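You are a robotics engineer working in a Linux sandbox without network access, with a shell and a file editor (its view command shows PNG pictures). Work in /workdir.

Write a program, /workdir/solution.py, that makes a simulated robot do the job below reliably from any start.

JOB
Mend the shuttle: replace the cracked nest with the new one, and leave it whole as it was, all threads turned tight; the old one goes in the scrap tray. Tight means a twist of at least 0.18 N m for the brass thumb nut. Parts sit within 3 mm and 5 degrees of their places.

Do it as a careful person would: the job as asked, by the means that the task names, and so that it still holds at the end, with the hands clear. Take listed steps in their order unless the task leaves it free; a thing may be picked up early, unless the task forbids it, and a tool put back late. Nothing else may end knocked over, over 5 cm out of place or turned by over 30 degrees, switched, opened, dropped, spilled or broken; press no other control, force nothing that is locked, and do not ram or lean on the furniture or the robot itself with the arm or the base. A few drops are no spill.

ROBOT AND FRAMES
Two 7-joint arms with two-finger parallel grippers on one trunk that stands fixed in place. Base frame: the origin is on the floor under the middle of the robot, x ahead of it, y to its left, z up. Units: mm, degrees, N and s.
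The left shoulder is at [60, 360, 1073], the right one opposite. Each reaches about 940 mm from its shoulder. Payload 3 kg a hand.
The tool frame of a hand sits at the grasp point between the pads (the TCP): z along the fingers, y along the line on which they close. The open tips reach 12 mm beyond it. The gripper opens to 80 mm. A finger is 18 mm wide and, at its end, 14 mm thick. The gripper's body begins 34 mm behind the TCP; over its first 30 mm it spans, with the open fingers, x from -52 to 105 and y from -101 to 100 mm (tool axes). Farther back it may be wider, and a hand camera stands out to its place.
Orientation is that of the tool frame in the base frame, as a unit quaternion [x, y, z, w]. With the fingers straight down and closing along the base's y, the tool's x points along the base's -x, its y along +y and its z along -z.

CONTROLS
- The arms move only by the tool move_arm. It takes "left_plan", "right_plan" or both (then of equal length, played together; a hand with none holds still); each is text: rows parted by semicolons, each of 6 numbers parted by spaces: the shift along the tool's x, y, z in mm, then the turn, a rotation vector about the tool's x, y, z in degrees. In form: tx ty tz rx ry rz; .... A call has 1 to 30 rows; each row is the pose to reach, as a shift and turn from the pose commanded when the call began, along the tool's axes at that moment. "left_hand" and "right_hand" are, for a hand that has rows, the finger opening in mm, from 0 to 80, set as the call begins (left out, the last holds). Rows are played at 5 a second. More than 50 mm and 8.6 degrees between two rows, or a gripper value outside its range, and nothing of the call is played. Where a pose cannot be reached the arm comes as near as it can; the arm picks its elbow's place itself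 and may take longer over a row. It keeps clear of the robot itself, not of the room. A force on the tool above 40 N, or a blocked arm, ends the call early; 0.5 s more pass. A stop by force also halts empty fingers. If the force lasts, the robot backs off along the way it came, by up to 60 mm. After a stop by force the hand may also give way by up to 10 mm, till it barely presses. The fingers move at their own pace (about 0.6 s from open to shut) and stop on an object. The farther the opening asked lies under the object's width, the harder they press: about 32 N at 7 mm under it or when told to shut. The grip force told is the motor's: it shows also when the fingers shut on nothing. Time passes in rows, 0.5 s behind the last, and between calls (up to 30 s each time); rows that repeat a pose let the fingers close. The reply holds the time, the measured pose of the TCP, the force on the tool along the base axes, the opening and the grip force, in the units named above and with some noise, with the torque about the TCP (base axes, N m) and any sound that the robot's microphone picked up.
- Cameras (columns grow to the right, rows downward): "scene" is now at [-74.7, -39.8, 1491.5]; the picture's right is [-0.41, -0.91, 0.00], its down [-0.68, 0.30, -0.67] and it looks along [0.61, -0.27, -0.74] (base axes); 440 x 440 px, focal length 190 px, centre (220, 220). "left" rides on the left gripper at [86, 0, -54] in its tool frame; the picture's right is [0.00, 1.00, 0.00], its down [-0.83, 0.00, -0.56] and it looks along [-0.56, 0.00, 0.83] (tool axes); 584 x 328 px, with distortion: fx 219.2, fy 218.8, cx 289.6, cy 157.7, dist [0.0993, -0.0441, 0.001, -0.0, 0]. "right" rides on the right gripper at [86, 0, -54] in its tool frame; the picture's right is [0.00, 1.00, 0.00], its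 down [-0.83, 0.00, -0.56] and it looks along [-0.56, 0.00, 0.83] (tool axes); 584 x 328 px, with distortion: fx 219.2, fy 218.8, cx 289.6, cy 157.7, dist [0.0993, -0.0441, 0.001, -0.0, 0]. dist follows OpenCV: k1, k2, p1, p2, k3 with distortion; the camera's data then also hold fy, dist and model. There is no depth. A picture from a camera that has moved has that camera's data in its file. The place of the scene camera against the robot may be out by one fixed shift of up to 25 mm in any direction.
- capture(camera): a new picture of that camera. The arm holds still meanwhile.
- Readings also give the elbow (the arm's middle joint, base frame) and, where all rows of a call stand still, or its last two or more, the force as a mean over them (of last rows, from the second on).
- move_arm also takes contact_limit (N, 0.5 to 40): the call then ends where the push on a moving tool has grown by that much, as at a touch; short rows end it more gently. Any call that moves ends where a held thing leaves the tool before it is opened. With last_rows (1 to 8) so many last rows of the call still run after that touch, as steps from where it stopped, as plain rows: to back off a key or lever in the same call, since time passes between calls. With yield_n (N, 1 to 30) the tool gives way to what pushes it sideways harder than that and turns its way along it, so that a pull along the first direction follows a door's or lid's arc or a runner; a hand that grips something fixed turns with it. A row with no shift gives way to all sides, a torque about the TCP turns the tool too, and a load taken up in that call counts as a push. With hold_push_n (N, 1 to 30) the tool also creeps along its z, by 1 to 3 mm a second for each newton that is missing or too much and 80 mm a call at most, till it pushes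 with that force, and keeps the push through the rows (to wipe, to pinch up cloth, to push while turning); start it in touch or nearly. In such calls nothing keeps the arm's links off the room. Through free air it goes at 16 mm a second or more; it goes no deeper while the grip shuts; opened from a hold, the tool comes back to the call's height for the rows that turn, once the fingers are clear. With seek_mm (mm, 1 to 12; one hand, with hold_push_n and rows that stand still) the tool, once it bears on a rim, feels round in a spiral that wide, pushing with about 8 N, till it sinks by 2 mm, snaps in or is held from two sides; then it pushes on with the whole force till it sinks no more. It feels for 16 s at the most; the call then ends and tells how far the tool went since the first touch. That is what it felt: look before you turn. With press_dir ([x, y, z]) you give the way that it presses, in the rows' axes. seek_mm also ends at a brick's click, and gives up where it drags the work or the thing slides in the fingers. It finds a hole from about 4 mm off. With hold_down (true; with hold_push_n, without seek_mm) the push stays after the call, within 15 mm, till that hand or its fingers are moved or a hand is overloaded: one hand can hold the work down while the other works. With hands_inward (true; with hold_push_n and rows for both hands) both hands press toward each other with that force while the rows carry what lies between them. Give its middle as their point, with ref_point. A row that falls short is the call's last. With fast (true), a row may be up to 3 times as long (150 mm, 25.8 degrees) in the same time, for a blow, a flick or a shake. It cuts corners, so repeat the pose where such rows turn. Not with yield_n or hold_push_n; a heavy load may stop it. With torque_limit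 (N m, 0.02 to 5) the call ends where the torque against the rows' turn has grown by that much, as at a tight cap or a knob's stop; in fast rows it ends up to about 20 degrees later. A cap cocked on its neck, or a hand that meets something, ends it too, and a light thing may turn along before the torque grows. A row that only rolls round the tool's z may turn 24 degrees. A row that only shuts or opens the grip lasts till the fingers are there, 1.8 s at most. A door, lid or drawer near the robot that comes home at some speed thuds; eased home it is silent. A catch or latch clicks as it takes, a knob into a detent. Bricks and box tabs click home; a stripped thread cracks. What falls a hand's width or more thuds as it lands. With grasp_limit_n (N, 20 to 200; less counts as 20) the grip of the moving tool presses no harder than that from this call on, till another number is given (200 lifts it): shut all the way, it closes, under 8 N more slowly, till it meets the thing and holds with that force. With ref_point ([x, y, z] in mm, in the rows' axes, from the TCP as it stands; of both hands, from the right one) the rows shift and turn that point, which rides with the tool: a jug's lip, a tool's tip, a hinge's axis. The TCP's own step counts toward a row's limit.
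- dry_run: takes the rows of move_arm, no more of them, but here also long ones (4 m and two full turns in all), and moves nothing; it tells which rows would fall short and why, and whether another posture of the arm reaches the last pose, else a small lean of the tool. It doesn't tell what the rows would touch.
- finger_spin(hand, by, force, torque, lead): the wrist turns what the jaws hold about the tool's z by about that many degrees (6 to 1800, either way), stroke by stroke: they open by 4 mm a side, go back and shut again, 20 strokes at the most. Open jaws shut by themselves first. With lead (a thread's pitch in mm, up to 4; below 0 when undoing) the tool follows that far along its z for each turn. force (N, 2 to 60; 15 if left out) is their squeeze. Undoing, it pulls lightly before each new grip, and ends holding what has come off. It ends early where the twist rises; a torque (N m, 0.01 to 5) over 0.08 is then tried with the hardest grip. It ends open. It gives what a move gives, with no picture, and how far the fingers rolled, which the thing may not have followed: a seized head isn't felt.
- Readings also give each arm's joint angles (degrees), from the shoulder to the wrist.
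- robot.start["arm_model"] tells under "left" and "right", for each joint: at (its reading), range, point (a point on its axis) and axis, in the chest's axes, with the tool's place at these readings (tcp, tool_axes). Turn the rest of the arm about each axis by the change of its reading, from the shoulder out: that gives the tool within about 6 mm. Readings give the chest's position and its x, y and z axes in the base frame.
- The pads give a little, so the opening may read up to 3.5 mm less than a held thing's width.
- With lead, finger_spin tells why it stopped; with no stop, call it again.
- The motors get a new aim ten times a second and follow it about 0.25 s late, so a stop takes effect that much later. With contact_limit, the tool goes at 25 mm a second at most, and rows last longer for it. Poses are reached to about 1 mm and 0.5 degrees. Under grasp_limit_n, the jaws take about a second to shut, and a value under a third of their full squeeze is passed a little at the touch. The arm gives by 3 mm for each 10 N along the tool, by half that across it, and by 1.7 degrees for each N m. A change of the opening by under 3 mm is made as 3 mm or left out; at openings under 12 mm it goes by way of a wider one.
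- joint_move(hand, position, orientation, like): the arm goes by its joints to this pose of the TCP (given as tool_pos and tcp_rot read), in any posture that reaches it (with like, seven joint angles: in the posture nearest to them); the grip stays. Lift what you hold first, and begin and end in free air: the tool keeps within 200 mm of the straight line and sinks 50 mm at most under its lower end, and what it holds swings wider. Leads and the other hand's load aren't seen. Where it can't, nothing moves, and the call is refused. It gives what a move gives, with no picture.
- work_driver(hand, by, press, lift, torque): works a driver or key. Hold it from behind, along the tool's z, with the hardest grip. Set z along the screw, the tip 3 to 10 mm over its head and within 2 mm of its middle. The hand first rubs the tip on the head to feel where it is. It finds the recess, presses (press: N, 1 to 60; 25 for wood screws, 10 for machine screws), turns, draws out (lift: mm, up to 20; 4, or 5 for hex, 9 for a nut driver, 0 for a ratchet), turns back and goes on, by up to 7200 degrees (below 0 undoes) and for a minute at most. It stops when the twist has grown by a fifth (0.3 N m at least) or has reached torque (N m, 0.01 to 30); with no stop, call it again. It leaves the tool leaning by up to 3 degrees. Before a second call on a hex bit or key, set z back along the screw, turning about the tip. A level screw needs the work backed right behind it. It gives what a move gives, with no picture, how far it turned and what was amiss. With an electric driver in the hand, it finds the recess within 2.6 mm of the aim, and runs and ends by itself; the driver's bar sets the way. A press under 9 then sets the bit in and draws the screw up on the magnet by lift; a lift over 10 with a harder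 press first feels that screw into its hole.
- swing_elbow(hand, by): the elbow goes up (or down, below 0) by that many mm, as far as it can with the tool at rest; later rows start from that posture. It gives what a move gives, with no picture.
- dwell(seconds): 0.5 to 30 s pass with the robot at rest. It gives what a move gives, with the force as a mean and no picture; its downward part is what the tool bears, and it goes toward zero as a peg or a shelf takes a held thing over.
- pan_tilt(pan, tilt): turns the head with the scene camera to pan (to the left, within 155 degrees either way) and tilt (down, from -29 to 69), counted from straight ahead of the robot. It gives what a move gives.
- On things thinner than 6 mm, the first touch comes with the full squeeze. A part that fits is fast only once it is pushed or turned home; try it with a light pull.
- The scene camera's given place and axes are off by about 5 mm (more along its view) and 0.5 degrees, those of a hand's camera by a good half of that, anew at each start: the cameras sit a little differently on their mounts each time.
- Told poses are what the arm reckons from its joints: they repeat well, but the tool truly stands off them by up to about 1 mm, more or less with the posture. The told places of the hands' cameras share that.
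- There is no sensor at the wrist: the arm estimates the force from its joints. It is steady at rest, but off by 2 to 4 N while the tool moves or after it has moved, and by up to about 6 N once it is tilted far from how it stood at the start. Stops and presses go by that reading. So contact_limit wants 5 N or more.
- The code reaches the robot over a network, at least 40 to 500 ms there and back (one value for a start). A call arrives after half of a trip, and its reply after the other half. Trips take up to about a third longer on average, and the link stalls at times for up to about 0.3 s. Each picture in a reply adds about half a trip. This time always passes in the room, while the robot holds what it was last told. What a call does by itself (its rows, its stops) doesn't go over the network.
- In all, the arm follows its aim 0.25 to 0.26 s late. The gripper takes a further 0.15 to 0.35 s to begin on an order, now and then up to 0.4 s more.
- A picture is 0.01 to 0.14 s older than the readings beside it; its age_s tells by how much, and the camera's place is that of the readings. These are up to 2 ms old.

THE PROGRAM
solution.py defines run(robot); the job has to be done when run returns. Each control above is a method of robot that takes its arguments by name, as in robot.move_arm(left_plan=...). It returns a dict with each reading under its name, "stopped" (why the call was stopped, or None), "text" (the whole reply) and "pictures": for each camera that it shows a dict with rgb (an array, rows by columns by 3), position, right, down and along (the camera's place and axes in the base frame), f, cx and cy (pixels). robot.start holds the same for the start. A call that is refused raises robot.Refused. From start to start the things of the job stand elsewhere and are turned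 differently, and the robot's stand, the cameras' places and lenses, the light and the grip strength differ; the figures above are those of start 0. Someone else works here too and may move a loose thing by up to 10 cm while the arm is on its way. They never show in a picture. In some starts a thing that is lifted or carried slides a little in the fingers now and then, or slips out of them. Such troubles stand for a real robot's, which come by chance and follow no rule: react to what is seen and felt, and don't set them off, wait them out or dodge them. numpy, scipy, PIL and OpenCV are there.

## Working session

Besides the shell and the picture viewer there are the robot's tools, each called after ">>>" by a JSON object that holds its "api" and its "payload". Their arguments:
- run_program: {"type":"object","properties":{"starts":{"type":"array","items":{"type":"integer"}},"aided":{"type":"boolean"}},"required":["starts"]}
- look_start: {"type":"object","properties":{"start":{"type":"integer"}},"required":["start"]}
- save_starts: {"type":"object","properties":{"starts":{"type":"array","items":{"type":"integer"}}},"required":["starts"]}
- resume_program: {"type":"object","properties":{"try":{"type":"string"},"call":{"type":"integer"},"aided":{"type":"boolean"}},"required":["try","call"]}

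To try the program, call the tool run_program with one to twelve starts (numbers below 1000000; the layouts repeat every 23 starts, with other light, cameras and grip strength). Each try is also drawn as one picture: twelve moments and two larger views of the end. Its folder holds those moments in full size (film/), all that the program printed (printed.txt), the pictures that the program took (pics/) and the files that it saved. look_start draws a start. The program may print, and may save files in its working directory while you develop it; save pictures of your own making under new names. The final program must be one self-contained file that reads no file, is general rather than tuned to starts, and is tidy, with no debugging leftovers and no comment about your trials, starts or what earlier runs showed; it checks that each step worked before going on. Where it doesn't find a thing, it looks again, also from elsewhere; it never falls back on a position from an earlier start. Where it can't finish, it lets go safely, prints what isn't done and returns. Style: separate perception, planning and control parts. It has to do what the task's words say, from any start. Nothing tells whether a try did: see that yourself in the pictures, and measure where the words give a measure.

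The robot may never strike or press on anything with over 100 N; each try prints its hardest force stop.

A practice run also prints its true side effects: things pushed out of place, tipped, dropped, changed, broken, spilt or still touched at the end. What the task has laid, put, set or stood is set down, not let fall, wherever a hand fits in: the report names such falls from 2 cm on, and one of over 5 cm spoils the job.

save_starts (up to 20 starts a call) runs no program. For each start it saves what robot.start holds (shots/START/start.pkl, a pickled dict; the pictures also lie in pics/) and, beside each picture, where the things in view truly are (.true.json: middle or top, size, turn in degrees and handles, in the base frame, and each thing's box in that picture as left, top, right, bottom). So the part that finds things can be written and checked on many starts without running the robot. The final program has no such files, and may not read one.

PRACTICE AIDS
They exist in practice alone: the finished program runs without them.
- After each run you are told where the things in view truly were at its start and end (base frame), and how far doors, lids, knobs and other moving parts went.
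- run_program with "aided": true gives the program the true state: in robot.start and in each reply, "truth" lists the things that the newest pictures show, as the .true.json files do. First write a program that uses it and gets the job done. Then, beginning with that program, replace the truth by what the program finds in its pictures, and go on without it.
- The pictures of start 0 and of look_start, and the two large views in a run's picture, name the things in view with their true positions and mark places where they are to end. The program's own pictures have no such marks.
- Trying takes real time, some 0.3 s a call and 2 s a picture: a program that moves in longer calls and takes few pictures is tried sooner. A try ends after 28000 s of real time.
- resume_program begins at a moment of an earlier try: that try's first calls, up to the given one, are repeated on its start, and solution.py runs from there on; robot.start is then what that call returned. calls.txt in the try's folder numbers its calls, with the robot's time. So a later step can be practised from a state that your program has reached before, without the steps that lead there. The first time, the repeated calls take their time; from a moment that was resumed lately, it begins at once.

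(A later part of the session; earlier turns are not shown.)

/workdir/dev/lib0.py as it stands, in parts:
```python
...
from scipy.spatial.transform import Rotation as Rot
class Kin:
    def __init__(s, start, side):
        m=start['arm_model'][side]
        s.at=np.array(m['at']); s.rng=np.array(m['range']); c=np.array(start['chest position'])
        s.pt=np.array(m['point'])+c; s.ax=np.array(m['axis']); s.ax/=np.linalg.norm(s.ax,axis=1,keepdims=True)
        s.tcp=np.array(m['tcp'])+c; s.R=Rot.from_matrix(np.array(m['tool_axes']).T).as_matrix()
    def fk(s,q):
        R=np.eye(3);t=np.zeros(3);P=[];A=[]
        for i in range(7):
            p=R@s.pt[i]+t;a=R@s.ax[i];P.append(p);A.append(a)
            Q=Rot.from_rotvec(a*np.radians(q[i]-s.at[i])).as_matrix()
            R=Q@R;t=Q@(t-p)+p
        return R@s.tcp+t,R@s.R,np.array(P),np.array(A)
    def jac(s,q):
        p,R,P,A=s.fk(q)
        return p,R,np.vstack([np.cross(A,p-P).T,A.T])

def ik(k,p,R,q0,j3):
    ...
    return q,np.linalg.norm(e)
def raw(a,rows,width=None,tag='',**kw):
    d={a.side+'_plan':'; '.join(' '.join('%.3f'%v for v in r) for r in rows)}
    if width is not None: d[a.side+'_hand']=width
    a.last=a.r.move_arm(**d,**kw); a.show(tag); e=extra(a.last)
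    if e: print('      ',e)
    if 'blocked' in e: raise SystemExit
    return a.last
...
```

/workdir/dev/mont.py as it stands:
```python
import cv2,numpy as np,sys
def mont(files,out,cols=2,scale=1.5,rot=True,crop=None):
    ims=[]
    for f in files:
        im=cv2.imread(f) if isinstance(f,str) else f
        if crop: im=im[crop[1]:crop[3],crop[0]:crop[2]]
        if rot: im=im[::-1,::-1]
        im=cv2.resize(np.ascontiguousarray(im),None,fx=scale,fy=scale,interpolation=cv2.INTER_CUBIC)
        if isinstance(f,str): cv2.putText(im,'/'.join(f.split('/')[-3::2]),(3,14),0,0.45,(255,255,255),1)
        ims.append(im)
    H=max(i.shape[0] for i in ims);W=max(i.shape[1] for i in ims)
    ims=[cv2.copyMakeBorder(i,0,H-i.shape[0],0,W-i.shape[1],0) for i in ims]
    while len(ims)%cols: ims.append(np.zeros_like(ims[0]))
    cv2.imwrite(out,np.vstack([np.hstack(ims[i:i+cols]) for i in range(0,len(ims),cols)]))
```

View /workdir/tmp/m1.png

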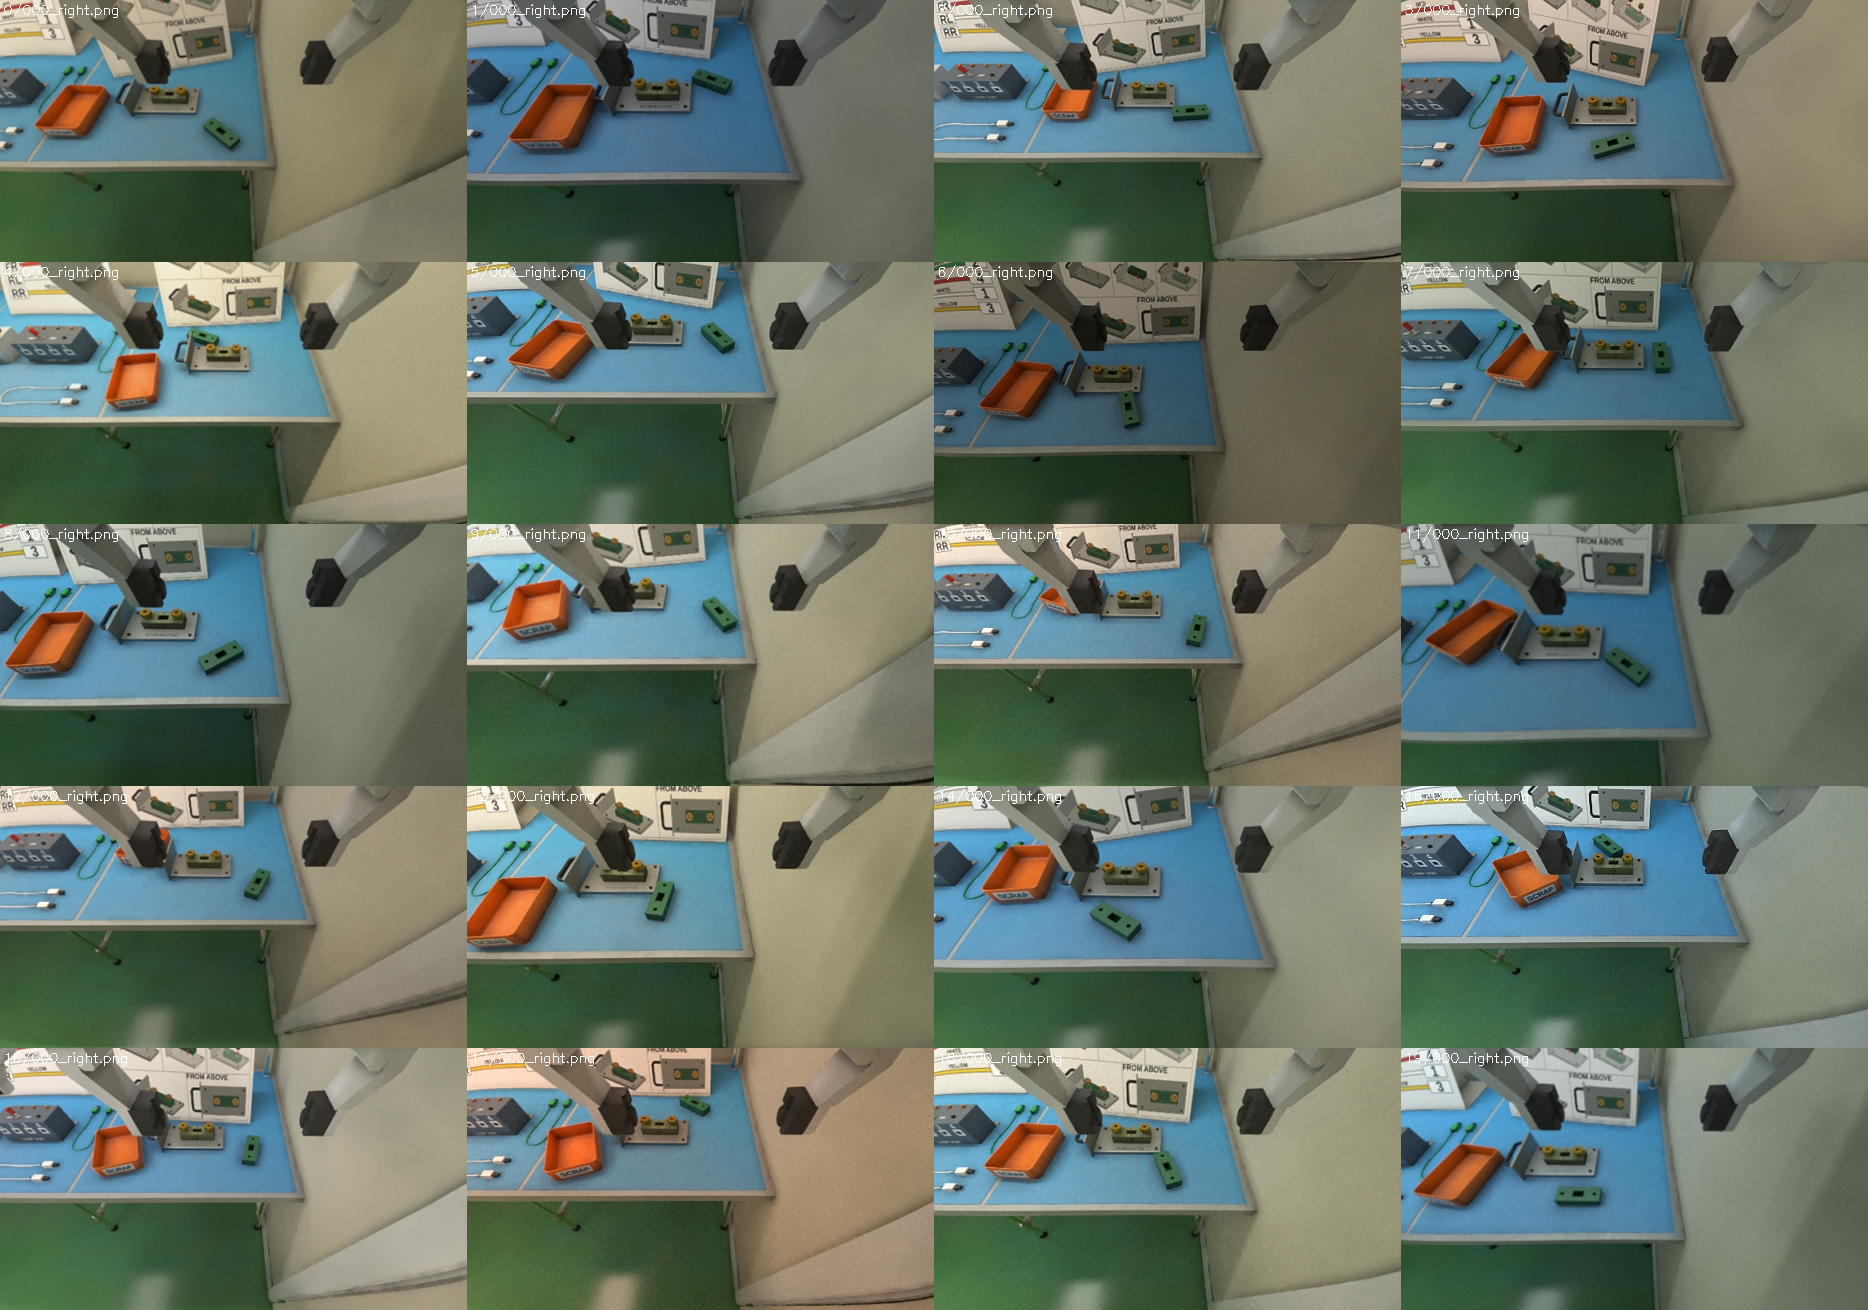

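View /workdir/tmp/m2.png

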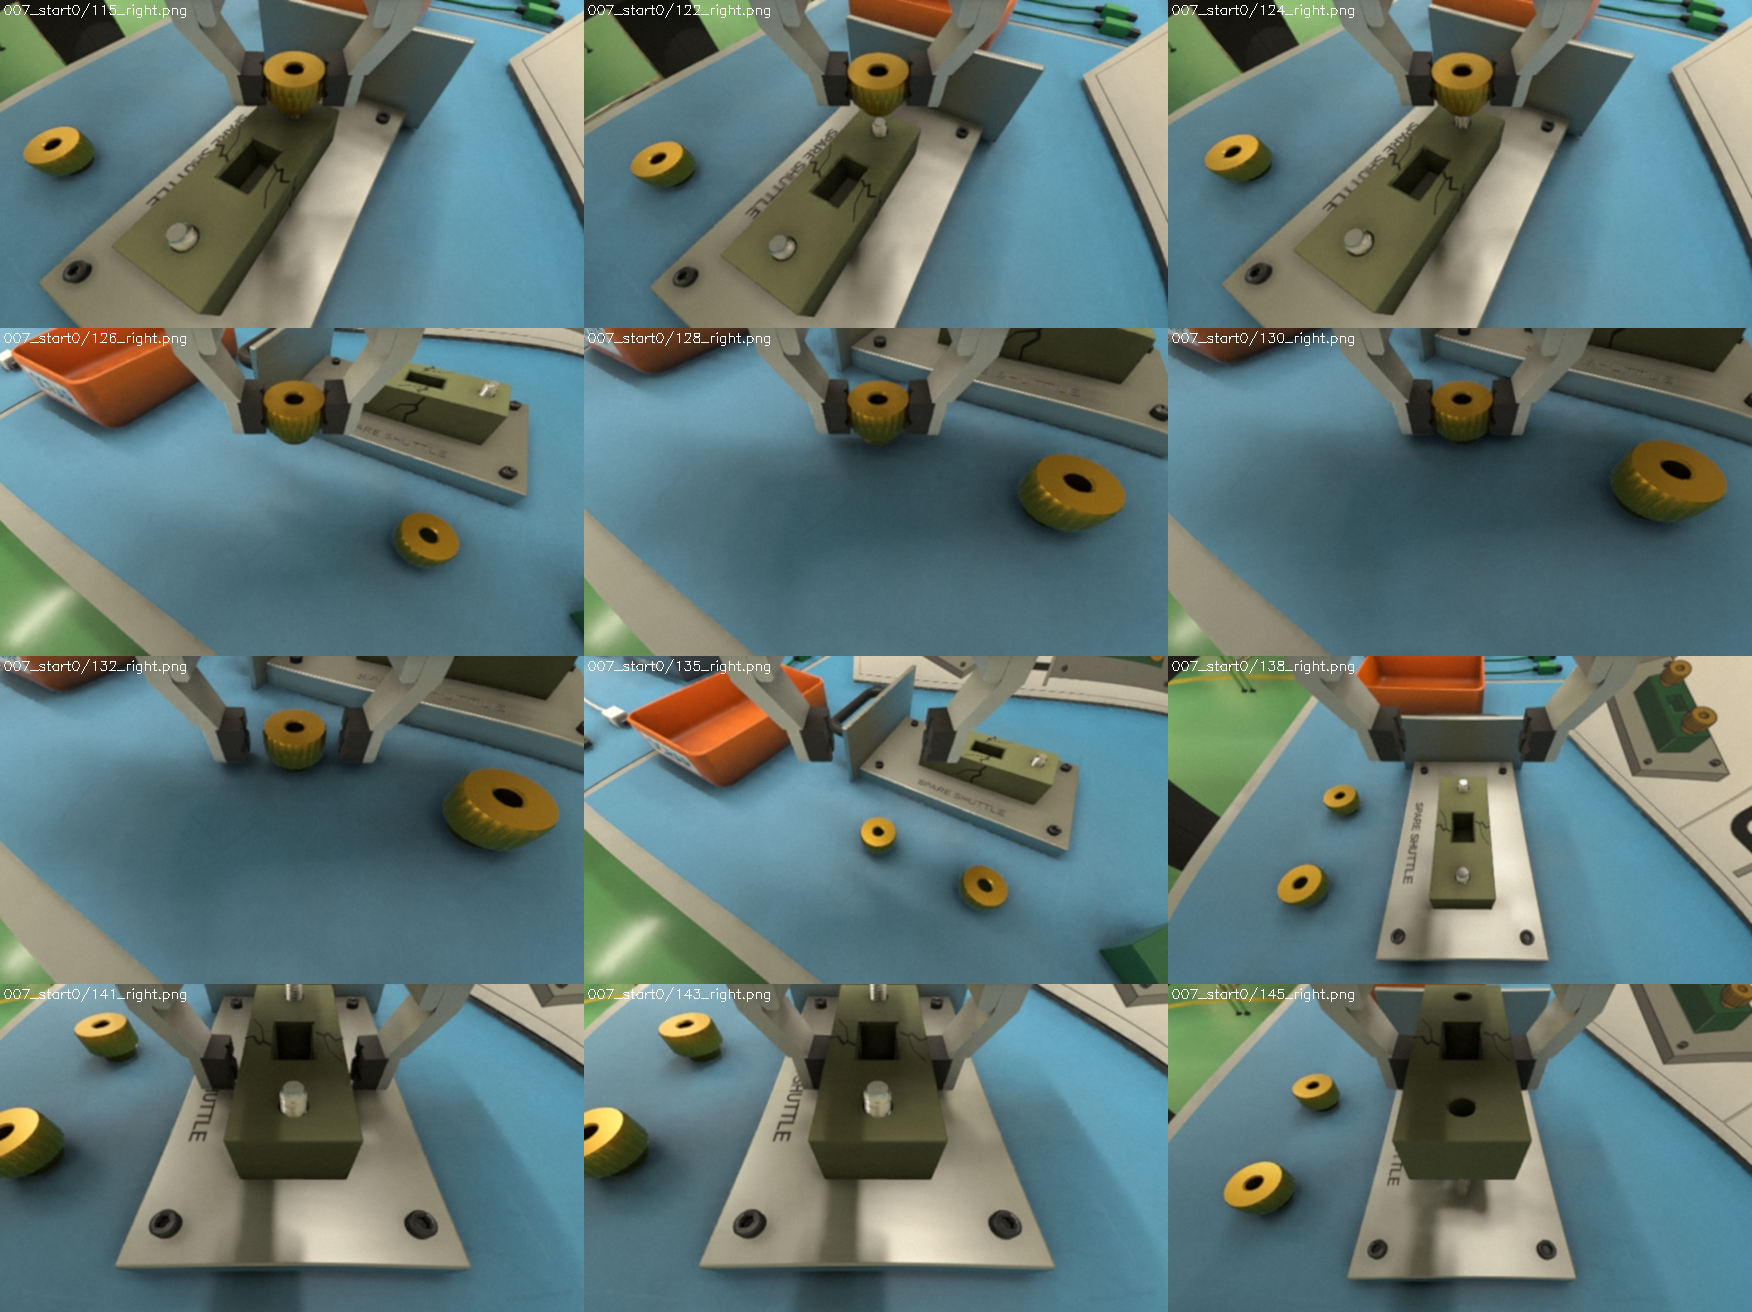

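```bash
cd /workdir; python3 -c "
import sys; sys.path.insert(0,'dev')
from mont import mont
import cv2,numpy as np
def crop(f,x0,y0,x1,y1,S=7,g=1.0):
    im=cv2.imread(f)[::-1,::-1][y0:y1,x0:x1]
    im=(255*(im/255.)**g).astype(np.uint8)
    return cv2.resize(im,None,fx=S,fy=S,interpolation=cv2.INTER_CUBIC)
a=crop('runs/003_start0/pics/018_right.png',130,20,250,120,g=.6)
b=crop('runs/007_start0/pics/132_right.png',200,20,320,120,g=.6)
c=crop('runs/007_start0/pics/132_right.png',440,95,560,195,g=.7)
d=crop('runs/007_start0/pics/141_right.png',50,0,170,100,g=.7)
cv2.imwrite('tmp/m1.png',np.vstack([np.hstack([a,b]),np.hstack([c,d])]))
import glob
mont(sorted(glob.glob('runs/009_start0/pics/*_right.png'))[:6]+['runs/007_start0/pics/%d_right.png'%i for i in (155,159,161,164,166,168)],'tmp/m2.png',cols=3,scale=1.0)
"
```

```text
(no output)
```

View /workdir/tmp/m1.png

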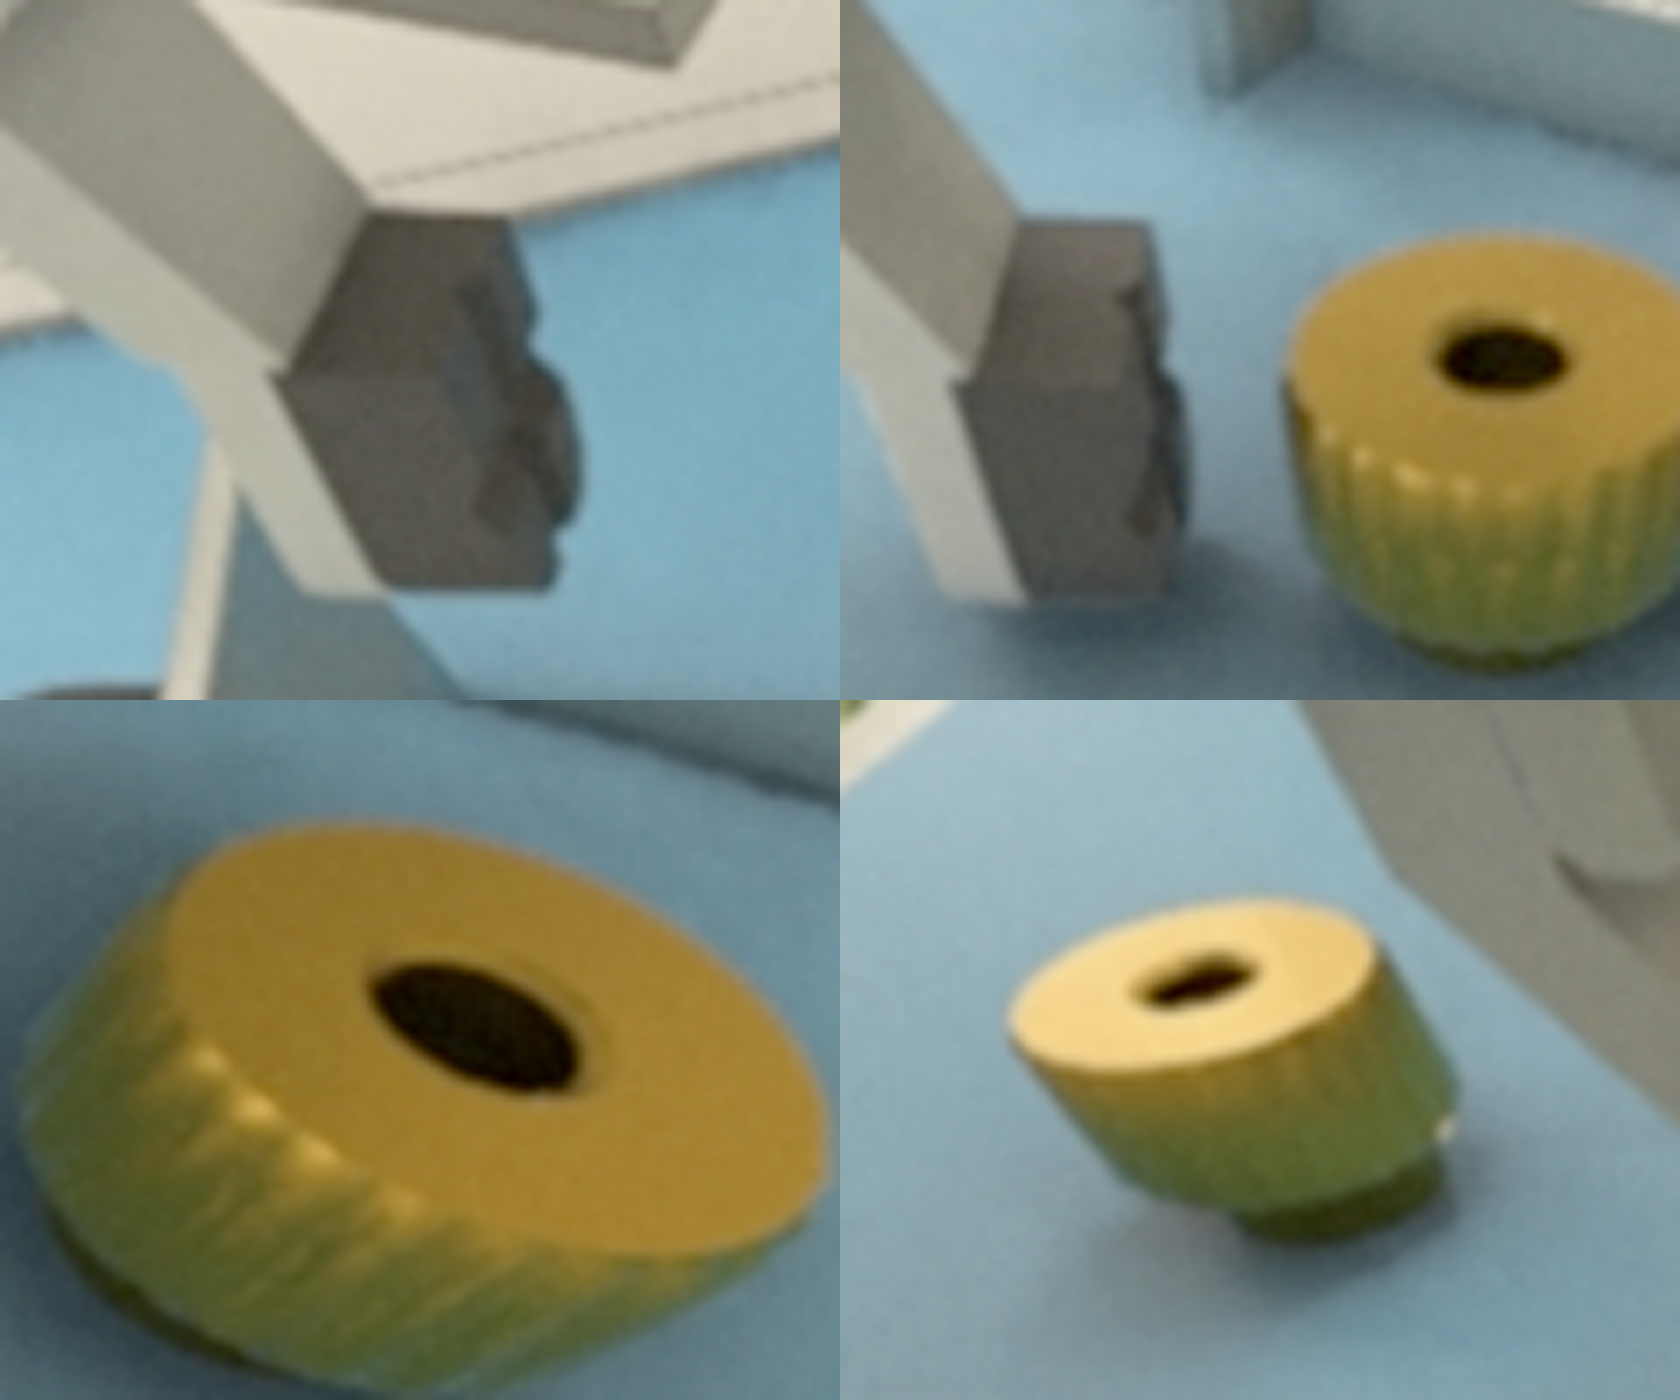

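View /workdir/tmp/m2.png

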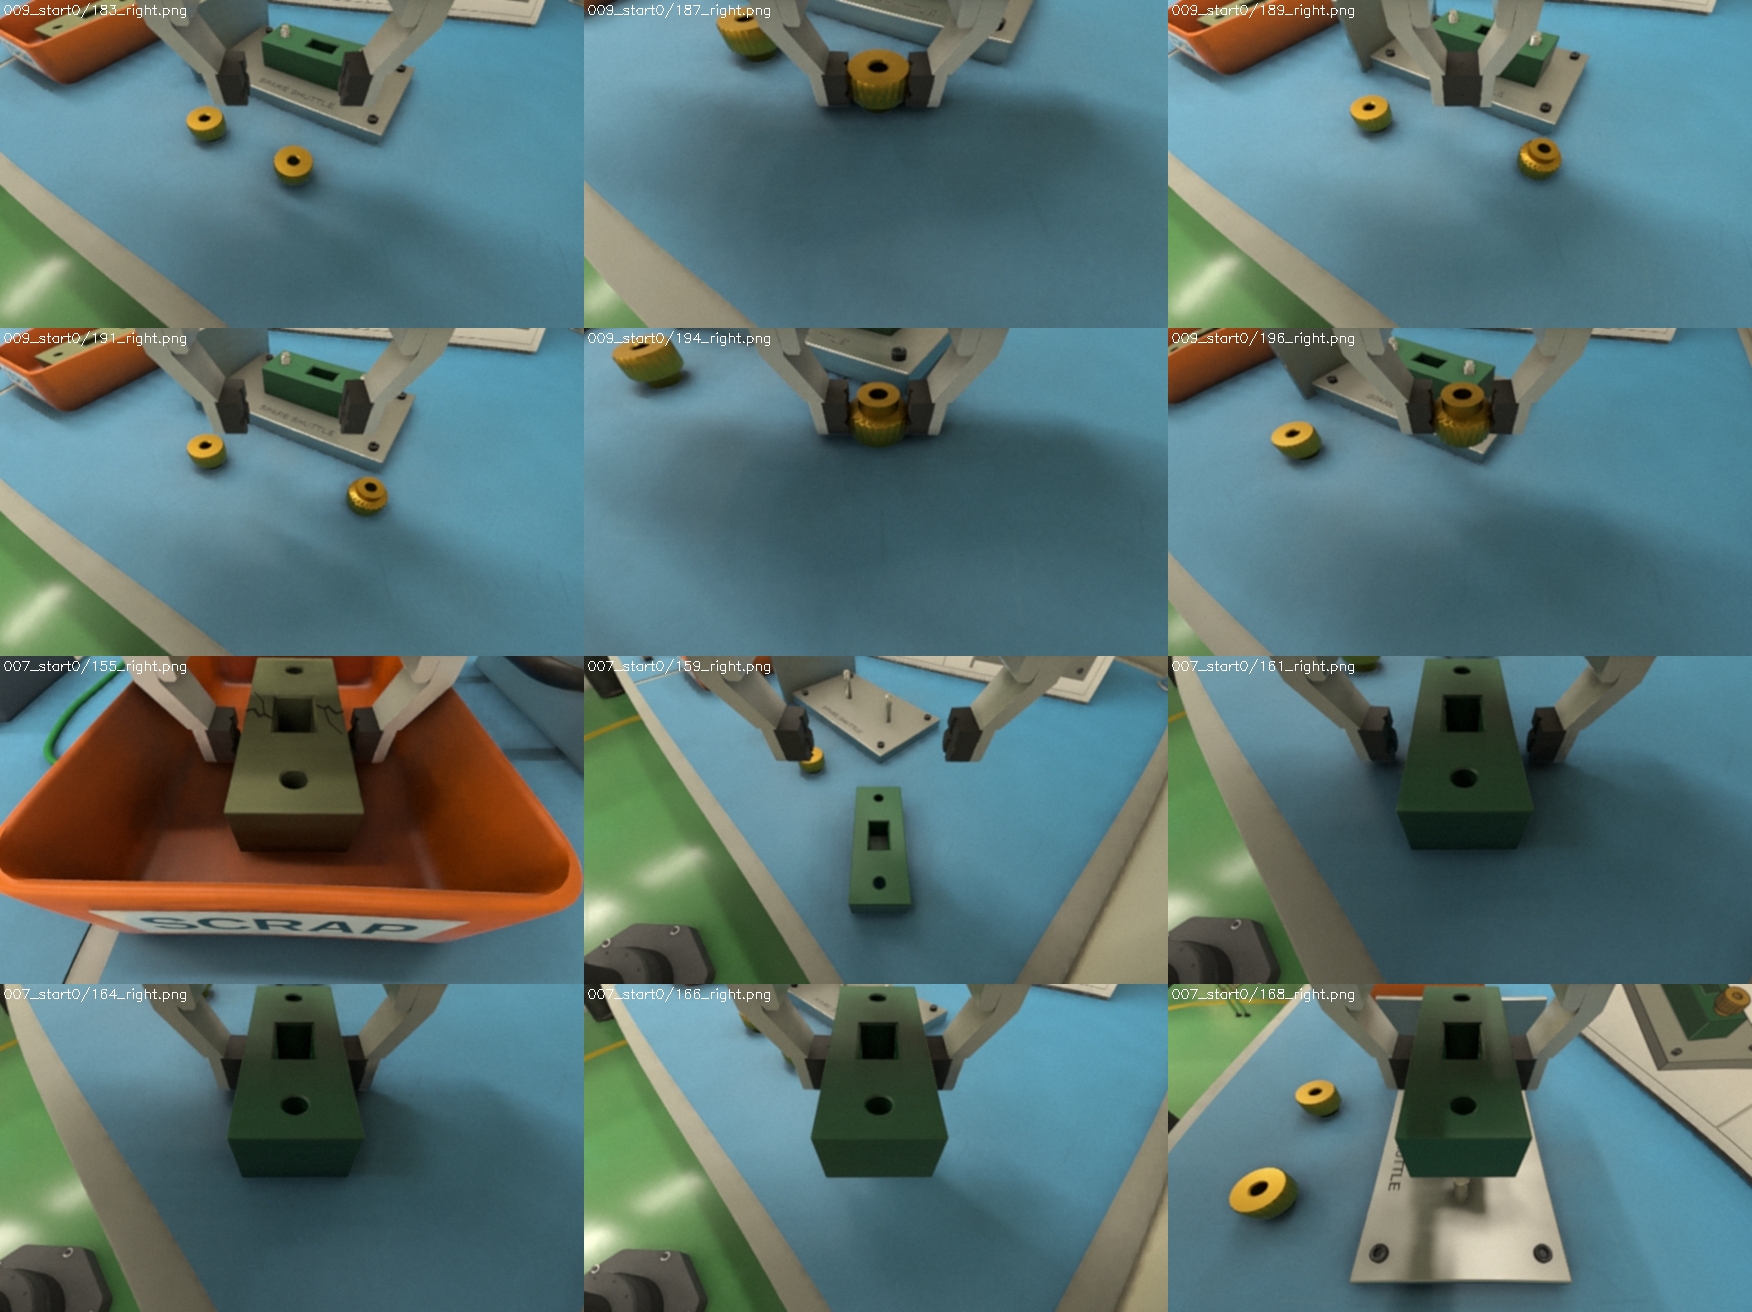

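```bash
mkdir -p /workdir/dev/ex; cd /workdir; cat > dev/ex/data1.py <<'EOF'
import numpy as np, pickle
from scipy.spatial.transform import Rotation
DOWN = np.diag([-1., 1., -1.])
def turn(axis, deg): return Rotation.from_euler(axis, deg, degrees=True).as_matrix()
class Pose:
    def __init__(s,p,yaw=0.,lean=0.,roll=0.):
        s.p=np.array(p,float); s.a=np.array([yaw,lean,roll],float)
        s.R=turn('z',yaw)@DOWN@turn('y',lean)@turn('x',roll)
    @staticmethod
    def of(p,R,near):
        y,l,r=Rotation.from_matrix(DOWN@R).as_euler('ZYX',degrees=True)
        y=-y; y+=360*round((near-y)/360)
        return Pose(p,y,l,r)
    def toward(s,o,t): return Pose(s.p+t*(o.p-s.p),*(s.a+t*(o.a-s.a)))
class Arm:
    def __init__(s,robot,side):
        s.r,s.side,s.rep=robot,side,robot.start; s.aim=s.meas(0); s.log=[]
    def rd(s,k): return s.rep[s.side+'_'+k]
    def meas(s,near): return Pose.of(s.rd('tool_pos'),Rotation.from_quat(s.rd('tcp_rot')).as_matrix(),near)
    def play(s,poses,opening=None,**kw):
        rows=[]
        for q in poses:
            rows.append(np.r_[s.aim.R.T@(q.p-s.aim.p),Rotation.from_matrix(s.aim.R.T@q.R).as_rotvec(degrees=True)])
        kw[s.side+'_plan']='; '.join(' '.join('%.3f'%v for v in r) for r in rows)
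        if opening is not None: kw[s.side+'_hand']=opening
        t=s.rep['time']; s.rep=s.r.move_arm(**kw); s.aim=poses[-1]; m=s.meas(s.aim.a[0])
        print('%s rows %d dt %.1f aim'%(s.side,len(rows),s.rep['time']-t),s.aim.p.round(),s.aim.a.round(),'err',(m.p-s.aim.p).round(1),(m.a-s.aim.a).round(2),'w',s.rd('width'),'F',s.rd('contact_force'),'el',s.rd('elbow'),'j',s.rd('joint angles'),s.rep['stopped'])
        if s.rep['stopped']: raise SystemExit
    def go(s,g,opening=None,rot=8.,extra=0):
        n=int(max(1,np.ceil(np.linalg.norm(g.p-s.aim.p)/45),np.ceil(np.abs(g.a-s.aim.a).sum()/rot)))
        s.play([s.aim.toward(g,min(1,(i+1)/n)) for i in range(n+extra)],opening)
    def cap(s,tag):
        r=s.r.capture(camera=s.side); s.log.append((tag,r)); return r
def find(reps,name):
    for r in reps[::-1]:
        for t in r.get('truth') or []:
            if t['name']==name and 'centre' in t: return t
def run(robot):
    a=Arm(robot,'right'); l=Arm(robot,'left'); a.log.append(('start',robot.start))
    T=lambda n: find([r for _,r in a.log],n)
    l.go(Pose([480,300,1050]))
    c=np.array(T('cracked nest')['centre']); wall=c[1]-296
    try:
        a.go(Pose([640,wall+400,1000])); a.cap('s1')
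        a.go(Pose([640,wall+170,1000])); a.cap('s2')
        a.go(Pose([760,wall+290,950],0,10)); a.cap('s3')
        a.go(Pose([c[0],c[1],850],0)); a.cap('sh0')
        a.go(Pose([c[0],c[1],850],-60)); a.cap('sh-60')
        try: a.go(Pose([c[0]-20,c[1]+10,870],60),rot=23)
        except robot.Refused as e:
            print('refused',e); a.go(Pose([c[0]-20,c[1]+10,870],60))
        a.cap('sh60')
        q=np.array(a.rd('joint angles')); q[2]-=20; q[0]+=15
        t=a.rep['time']; g=Pose([c[0],c[1],850],90)
        a.rep=robot.joint_move(hand='right',position=g.p.tolist(),orientation=Rotation.from_matrix(g.R).as_quat().tolist(),like=q.tolist()); a.aim=g; m=a.meas(90)
        print('jm',a.rep['time']-t,m.p-g.p,m.a-g.a,q,a.rd('joint angles'),a.rd('elbow'))
        a.cap('sh90')
        a.go(Pose([c[0],c[1]-38,815],90),44); a.cap('nut90')
        a.go(Pose([c[0],c[1]+38,815],0),rot=8); a.cap('nut0')
        a.go(Pose([c[0],c[1]+38,860],0))
        n=T('new nest'); p=np.array(n['centre'])
        a.go(Pose([min(p[0],780),max(p[1],wall+125),830],0),64); a.cap('new')
        t=T('scrap tray'); p=np.array(t['centre'])
        a.go(Pose([700,c[1],880],0),0,extra=3); a.cap('shut')
        a.go(Pose([min(p[0],740),p[1],860],0),80); a.cap('tray')
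    except SystemExit: print('ABORT')
    pickle.dump([(t,{k:v for k,v in r.items()}) for t,r in a.log],open('log.pkl','wb'))
EOF
cp dev/ex/data1.py solution.py
```

```text
(no output)
```

>>> {"api": "run_program", "payload": {"starts": [1,4], "aided": true}}

```text
start 1: the program ran to its end; ended at 33 s after 27 calls; force stops 0; side effects: none; picture: runs/014_start1/film.png
truly, at the start (base frame, mm): new nest middle [824.0, -380.0, 732.0], turned 61.0 degrees; brass thumb nut middle [770.0, -207.0, 765.0], turned -90.0 degrees; brass thumb nut middle [770.0, -283.0, 765.0], turned -90.0 degrees; cracked nest middle [770.0, -245.0, 744.0], turned -90.0 degrees; scrap tray top [695.0, -41.0, 724.0], turned -89.0 degrees; white plug middle [605.0, 142.0, 726.0], turned 180.0 degrees; white plug middle [651.0, 142.0, 726.0], turned -180.0 degrees; scrap tray middle [695.0, -41.0, 740.0], turned -89.0 degrees; white test lead middle [628.0, 259.0, 722.0]; power lever middle [772.0, 257.0, 811.0], turned to -22.0 degrees (shut -22.0, open 22.0); green test lead middle [791.0, 106.0, 722.0]
truly, at the end (base frame, mm): new nest middle [824.0, -380.0, 732.0], turned 61.0 degrees; brass thumb nut middle [770.0, -207.0, 765.0], turned -90.0 degrees; brass thumb nut middle [770.0, -283.0, 765.0], turned -90.0 degrees; cracked nest middle [770.0, -245.0, 744.0], turned -90.0 degrees; scrap tray top [695.0, -41.0, 724.0], turned -89.0 degrees; scrap tray middle [695.0, -41.0, 740.0], turned -89.0 degrees; green test lead middle [791.0, 106.0, 722.0]; white plug middle [651.0, 142.0, 726.0], turned -180.0 degrees; white plug middle [605.0, 142.0, 726.0], turned 180.0 degrees; green plug middle [908.0, 83.0, 726.0], turned -90.0 degrees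; green plug middle [908.0, 129.0, 726.0], turned -90.0 degrees; power lever middle [772.0, 257.0, 811.0], turned to -22.0 degrees (shut -22.0, open 22.0); white test lead middle [628.0, 259.0, 722.0]; leaflet middle [1078.0, -190.0, 853.0], turned -102.0 degrees
truly, parts that move: power lever turns from -22 (shut) to 22 (open) degrees: -22 at the start, -22 to -22 on the way, -22 at the end
4.0, 1352.9] j [10.4, 16.7, 11.2, 107.5, -4.0, 56.4, 23.4] None
right rows 6 dt 2.3 aim [ 640. -371. 1000.] [0. 0. 0.] err [-0.7  0.3  0.4] [ 0.11 -0.   -0.23] w 80.1 F [-0.5, -0.3, -0.8] el [194.0, -364.9, 1371.1] j [-3.8, 9.7, 2.8, 117.0, -0.4, 53.3, -0.9] None
right rows 4 dt 1.9 aim [ 760. -251.  950.] [ 0. 10.  0.] err [-0.3 -0.3  0.5] [0.21 0.21 0.21] w 80.1 F [0.8, 0.1, -2.1] el [331.9, -329.0, 1250.9] j [4.8, 42.4, 5.4, 71.8, -2.3, 76.0, 9.7] None
right rows 3 dt 2.0 aim [ 770. -245.  850.] [0. 0. 0.] err [-0.6  0.4  0.1] [ 0.23  0.34 -0.  ] w 80.1 F [2.2, 0.6, 0.1] el [341.0, -325.0, 1236.9] j [5.8, 45.3, 4.4, 84.0, -4.0, 51.2, 11.2] None
right rows 8 dt 2.7 aim [ 770. -245.  850.] [-60.   0.   0.] err [-0.2 -0.1  0.1] [-0.    0.36  0.07] w 80.1 F [-0.8, -0.6, -1.3] el [336.0, -298.9, 1235.9] j [14.4, 45.5, -6.6, 83.9, 6.4, 51.2, 65.7] None
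refused row 1 steps farther than a row can; nothing moved
right rows 15 dt 4.3 aim [ 750. -235.  870.] [60.  0.  0.] err [ 0.2 -0.1  0.5] [0.26 0.   0.  ] w 80.1 F [1.2, -1.7, 0.6] el [329.2, -349.0, 1258.2] j [-2.2, 41.2, 15.2, 89.8, -12.9, 50.7, -42.7] None
jm 1.8999999999999986 [-0.2  0.   0.4] [-0.08075449  0.16208082 -0.16185254] [ 12.8  41.2  -4.8  89.8 -12.9  50.7 -42.7] [-7.4, 47.6, 21.4, 83.5, -20.0, 52.8, -70.0] [347.1, -366.9, 1228.9]
right rows 2 dt 2.1 aim [ 770. -283.  815.] [90.  0.  0.] err [-0.1  0.2  0. ] [-0.   -0.08 -0.08] w 44.0 F [-0.2, -2.7, -1.6] el [353.1, -381.9, 1216.1] j [-9.9, 50.1, 20.2, 84.6, -20.5, 49.1, -72.9] None
right rows 12 dt 3.6 aim [ 770. -207.  815.] [0. 0. 0.] err [-0.2  0.1  0.5] [ 0.    0.11 -0.23] w 44.0 F [0.1, -2.3, -0.3] el [351.1, -309.1, 1213.0] j [8.8, 50.0, 4.2, 81.2, -3.9, 49.0, 14.1] None
right rows 1 dt 1.4 aim [ 770. -207.  860.] [0. 0. 0.] err [0.3 0.3 0.1] [ 0.    0.11 -0.23] w 44.0 F [0.0, -0.2, -0.1] el [340.0, -311.1, 1234.9] j [8.7, 45.8, 4.4, 81.7, -3.6, 52.7, 14.0] None
right rows 4 dt 1.6 aim [ 780. -380.  830.] [0. 0. 0.] err [0.2 0.5 0.3] [ 0.11  0.11 -0.34] w 63.9 F [0.3, -0.4, 1.1] el [348.0, -375.1, 1226.1] j [-3.7, 47.5, 2.7, 83.4, -2.3, 49.3, -0.5] None
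right rows 7 dt 2.5 aim [ 700. -245.  880.] [0. 0. 0.] err [-0.5  0.1  0. ] [-0.   -0.23 -0.11] w 0.0 F [-0.2, -1.1, -1.1] el [290.9, -329.0, 1301.8] j [6.1, 30.9, 4.4, 104.5, -3.1, 44.5, 12.2] None
right rows 5 dt 2.1 aim [695. -41. 860.] [0. 0. 0.] err [0.2 0.3 0.3] [-0.34  0.11  0.23] w 79.7 F [-0.3, -1.3, -1.8] el [312.1, -250.0, 1248.0] j [21.8, 42.9, 6.1, 86.9, -5.5, 50.7, 30.1] None

start 4: the program ran to its end; ended at 34 s after 27 calls; force stops 0; side effects: none; picture: runs/014_start4/film.png
truly, at the start (base frame, mm): new nest middle [864.0, -220.0, 732.0], turned -114.0 degrees; brass thumb nut middle [770.0, -257.0, 765.0], turned -90.0 degrees; brass thumb nut middle [770.0, -333.0, 765.0], turned -90.0 degrees; cracked nest middle [770.0, -295.0, 744.0], turned -90.0 degrees; scrap tray top [672.0, -58.0, 724.0], turned -81.0 degrees; white plug middle [605.0, 92.0, 726.0], turned 180.0 degrees; white plug middle [651.0, 92.0, 726.0], turned -180.0 degrees; white test lead middle [628.0, 209.0, 722.0]; scrap tray middle [672.0, -58.0, 740.0], turned -81.0 degrees
truly, at the end (base frame, mm): new nest middle [864.0, -220.0, 732.0], turned -114.0 degrees; brass thumb nut middle [770.0, -257.0, 765.0], turned -90.0 degrees; brass thumb nut middle [770.0, -333.0, 765.0], turned -90.0 degrees; cracked nest middle [770.0, -295.0, 744.0], turned -90.0 degrees; scrap tray top [672.0, -58.0, 724.0], turned -81.0 degrees; scrap tray middle [672.0, -58.0, 740.0], turned -81.0 degrees; white plug middle [651.0, 92.0, 726.0], turned -180.0 degrees; green test lead middle [791.0, 56.0, 722.0]; white plug middle [605.0, 92.0, 726.0], turned 180.0 degrees; green plug middle [908.0, 33.0, 726.0], turned -90.0 degrees; power lever middle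 [772.0, 207.0, 811.0], turned to -22.0 degrees (shut -22.0, open 22.0); green plug middle [908.0, 79.0, 726.0], turned -90.0 degrees; white test lead middle [628.0, 209.0, 722.0]; leaflet middle [1049.0, -284.0, 853.0], turned -85.0 degrees
truly, parts that move: power lever turns from -22 (shut) to 22 (open) degrees: -22 at the start, -22 to -22 on the way, -22 at the end
9.9, 1360.0] j [4.8, 14.1, 12.2, 111.2, -3.7, 55.3, 18.7] None
right rows 6 dt 2.4 aim [ 640. -421. 1000.] [0. 0. 0.] err [-0.6 -0.5  0.2] [ 0.11 -0.   -0.23] w 80.0 F [0.1, 0.9, 0.7] el [196.1, -377.1, 1368.8] j [-9.1, 10.2, 3.2, 116.3, -0.5, 53.5, -5.9] None
right rows 4 dt 2.0 aim [ 760. -301.  950.] [ 0. 10.  0.] err [-0.3  0.5  0.7] [0.22 0.1  0.1 ] w 80.0 F [-0.7, -1.2, 0.7] el [329.0, -348.9, 1256.8] j [0.6, 41.1, 5.9, 74.1, -3.2, 75.0, 6.2] None
right rows 3 dt 1.9 aim [ 770. -295.  850.] [0. 0. 0.] err [ 0.3 -0.2  1.1] [ 0.23  0.11 -0.  ] w 80.0 F [-0.6, -1.3, -0.3] el [339.2, -347.0, 1241.9] j [1.1, 44.2, 5.0, 86.1, -4.5, 50.0, 7.5] None
right rows 8 dt 2.9 aim [ 770. -295.  850.] [-60.   0.   0.] err [0.1 0.5 0. ] [-0.1   0.06 -0.1 ] w 80.0 F [-0.2, 0.5, 0.5] el [335.9, -319.0, 1242.1] j [10.2, 44.2, -6.1, 86.4, 5.8, 49.7, 62.1] None
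refused row 1 steps farther than a row can; nothing moved
right rows 15 dt 4.5 aim [ 750. -285.  870.] [60.  0.  0.] err [0.2 0.7 0.1] [ 0.26  0.1  -0.06] w 80.0 F [-0.7, -0.7, 0.5] el [324.9, -369.0, 1263.9] j [-6.8, 40.1, 15.6, 91.9, -13.2, 49.8, -46.3] None
jm 2.099999999999998 [ 0.7 -0.3  0.1] [-1.71939952e-04 -2.43121633e-01 -8.10410578e-02] [  8.2  40.1  -4.4  91.9 -13.2  49.8 -46.3] [-12.1, 46.7, 21.8, 85.4, -19.8, 51.8, -74.1] [343.0, -389.0, 1234.0]
right rows 2 dt 2.1 aim [ 770. -333.  815.] [90.  0.  0.] err [0.2 0.  0.2] [-0.16 -0.24 -0.08] w 44.0 F [0.8, 1.4, 0.8] el [349.1, -403.9, 1219.2] j [-14.3, 49.5, 20.4, 85.8, -20.4, 48.5, -76.6] None
right rows 12 dt 3.7 aim [ 770. -257.  815.] [0. 0. 0.] err [-0.2 -0.1 -0.4] [0.   0.23 0.  ] w 44.0 F [-0.1, -0.6, -0.3] el [350.0, -329.0, 1220.0] j [5.0, 48.6, 4.1, 84.0, -4.1, 47.8, 10.5] None
right rows 1 dt 1.4 aim [ 770. -257.  860.] [0. 0. 0.] err [ 0.1 -0.4 -0.1] [0.11 0.11 0.11] w 44.0 F [0.6, -0.2, -0.3] el [337.0, -329.9, 1242.9] j [4.8, 44.0, 4.3, 84.9, -3.9, 51.4, 10.2] None
right rows 2 dt 1.7 aim [ 780. -220.  830.] [0. 0. 0.] err [ 0.3 -0.3 -0.6] [ 0.11  0.23 -0.  ] w 64.0 F [-0.6, -2.2, 0.7] el [352.0, -314.1, 1212.0] j [7.7, 50.1, 4.3, 78.7, -4.3, 51.5, 13.1] None
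right rows 6 dt 2.4 aim [ 700. -295.  880.] [0. 0. 0.] err [-0.4 -0.2  0.3] [ 0.23 -0.23 -0.11] w 0.0 F [0.9, -0.7, 0.6] el [288.9, -350.9, 1306.1] j [0.1, 29.9, 6.1, 106.3, -4.3, 43.8, 8.3] None
right rows 6 dt 2.4 aim [672. -58. 860.] [0. 0. 0.] err [0.1 0.1 0.1] [-0.11 -0.11  0.34] w 80.0 F [-0.1, -0.9, 1.2] el [301.9, -264.1, 1271.0] j [19.2, 38.3, 8.3, 95.4, -7.4, 46.9, 30.9] None
```

```bash
cd /workdir; grep -rn "joint_move" runs/01[0-3]*/calls.txt | cut -c1-400; python3 - <<'EOF'
s=open('dev/ex/data1.py').read()
s=s.replace("import numpy as np, pickle\n","import numpy as np, pickle, builtins\nLOG=[]\ndef print(*a): LOG.append(' '.join(map(str,a)))\n")
s=s.replace("""        try: a.go(Pose([c[0]-20,c[1]+10,870],60),rot=23)
        except robot.Refused as e:
            print('refused',e); a.go(Pose([c[0]-20,c[1]+10,870],60))
""","""        a.go(Pose([c[0]-20,c[1]+10,870],60))
""")
s=s.replace("""        q=np.array(a.rd('joint angles')); q[2]-=20; q[0]+=15
        t=a.rep['time']; g=Pose([c[0],c[1],850],90)
""","""        t=a.rep['time']; g=Pose([c[0],c[1],850],90); q=np.array(a.rd('joint angles'))
        q,_=ik(Kin(robot.start,'right'),g.p,Rotation.from_matrix(g.R),q,[5,0,-5,-10,-20][int(abs(robot.start['right_tool_pos'][0]))%5])
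""")
s=s.replace("    pickle.dump(","    open('log.txt','w').write('\\n'.join(LOG))\n    pickle.dump(")
l=open('dev/lib0.py').read()
k=l[l.index('class Kin:'):l.index('def raw(')]
s=s.replace("def find(","Rot=Rotation\n"+k+"def find(")
open('dev/ex/data1.py','w').write(s); open('solution.py','w').write(s)
EOF
```

```text
runs/010_start0/calls.txt:3:3 5.8 s joint_move
runs/011_start0/calls.txt:3:3 5.8 s joint_move
runs/012_start0/calls.txt:3:3 5.8 s joint_move
runs/013_start0/calls.txt:3:3 6.0 s joint_move
```

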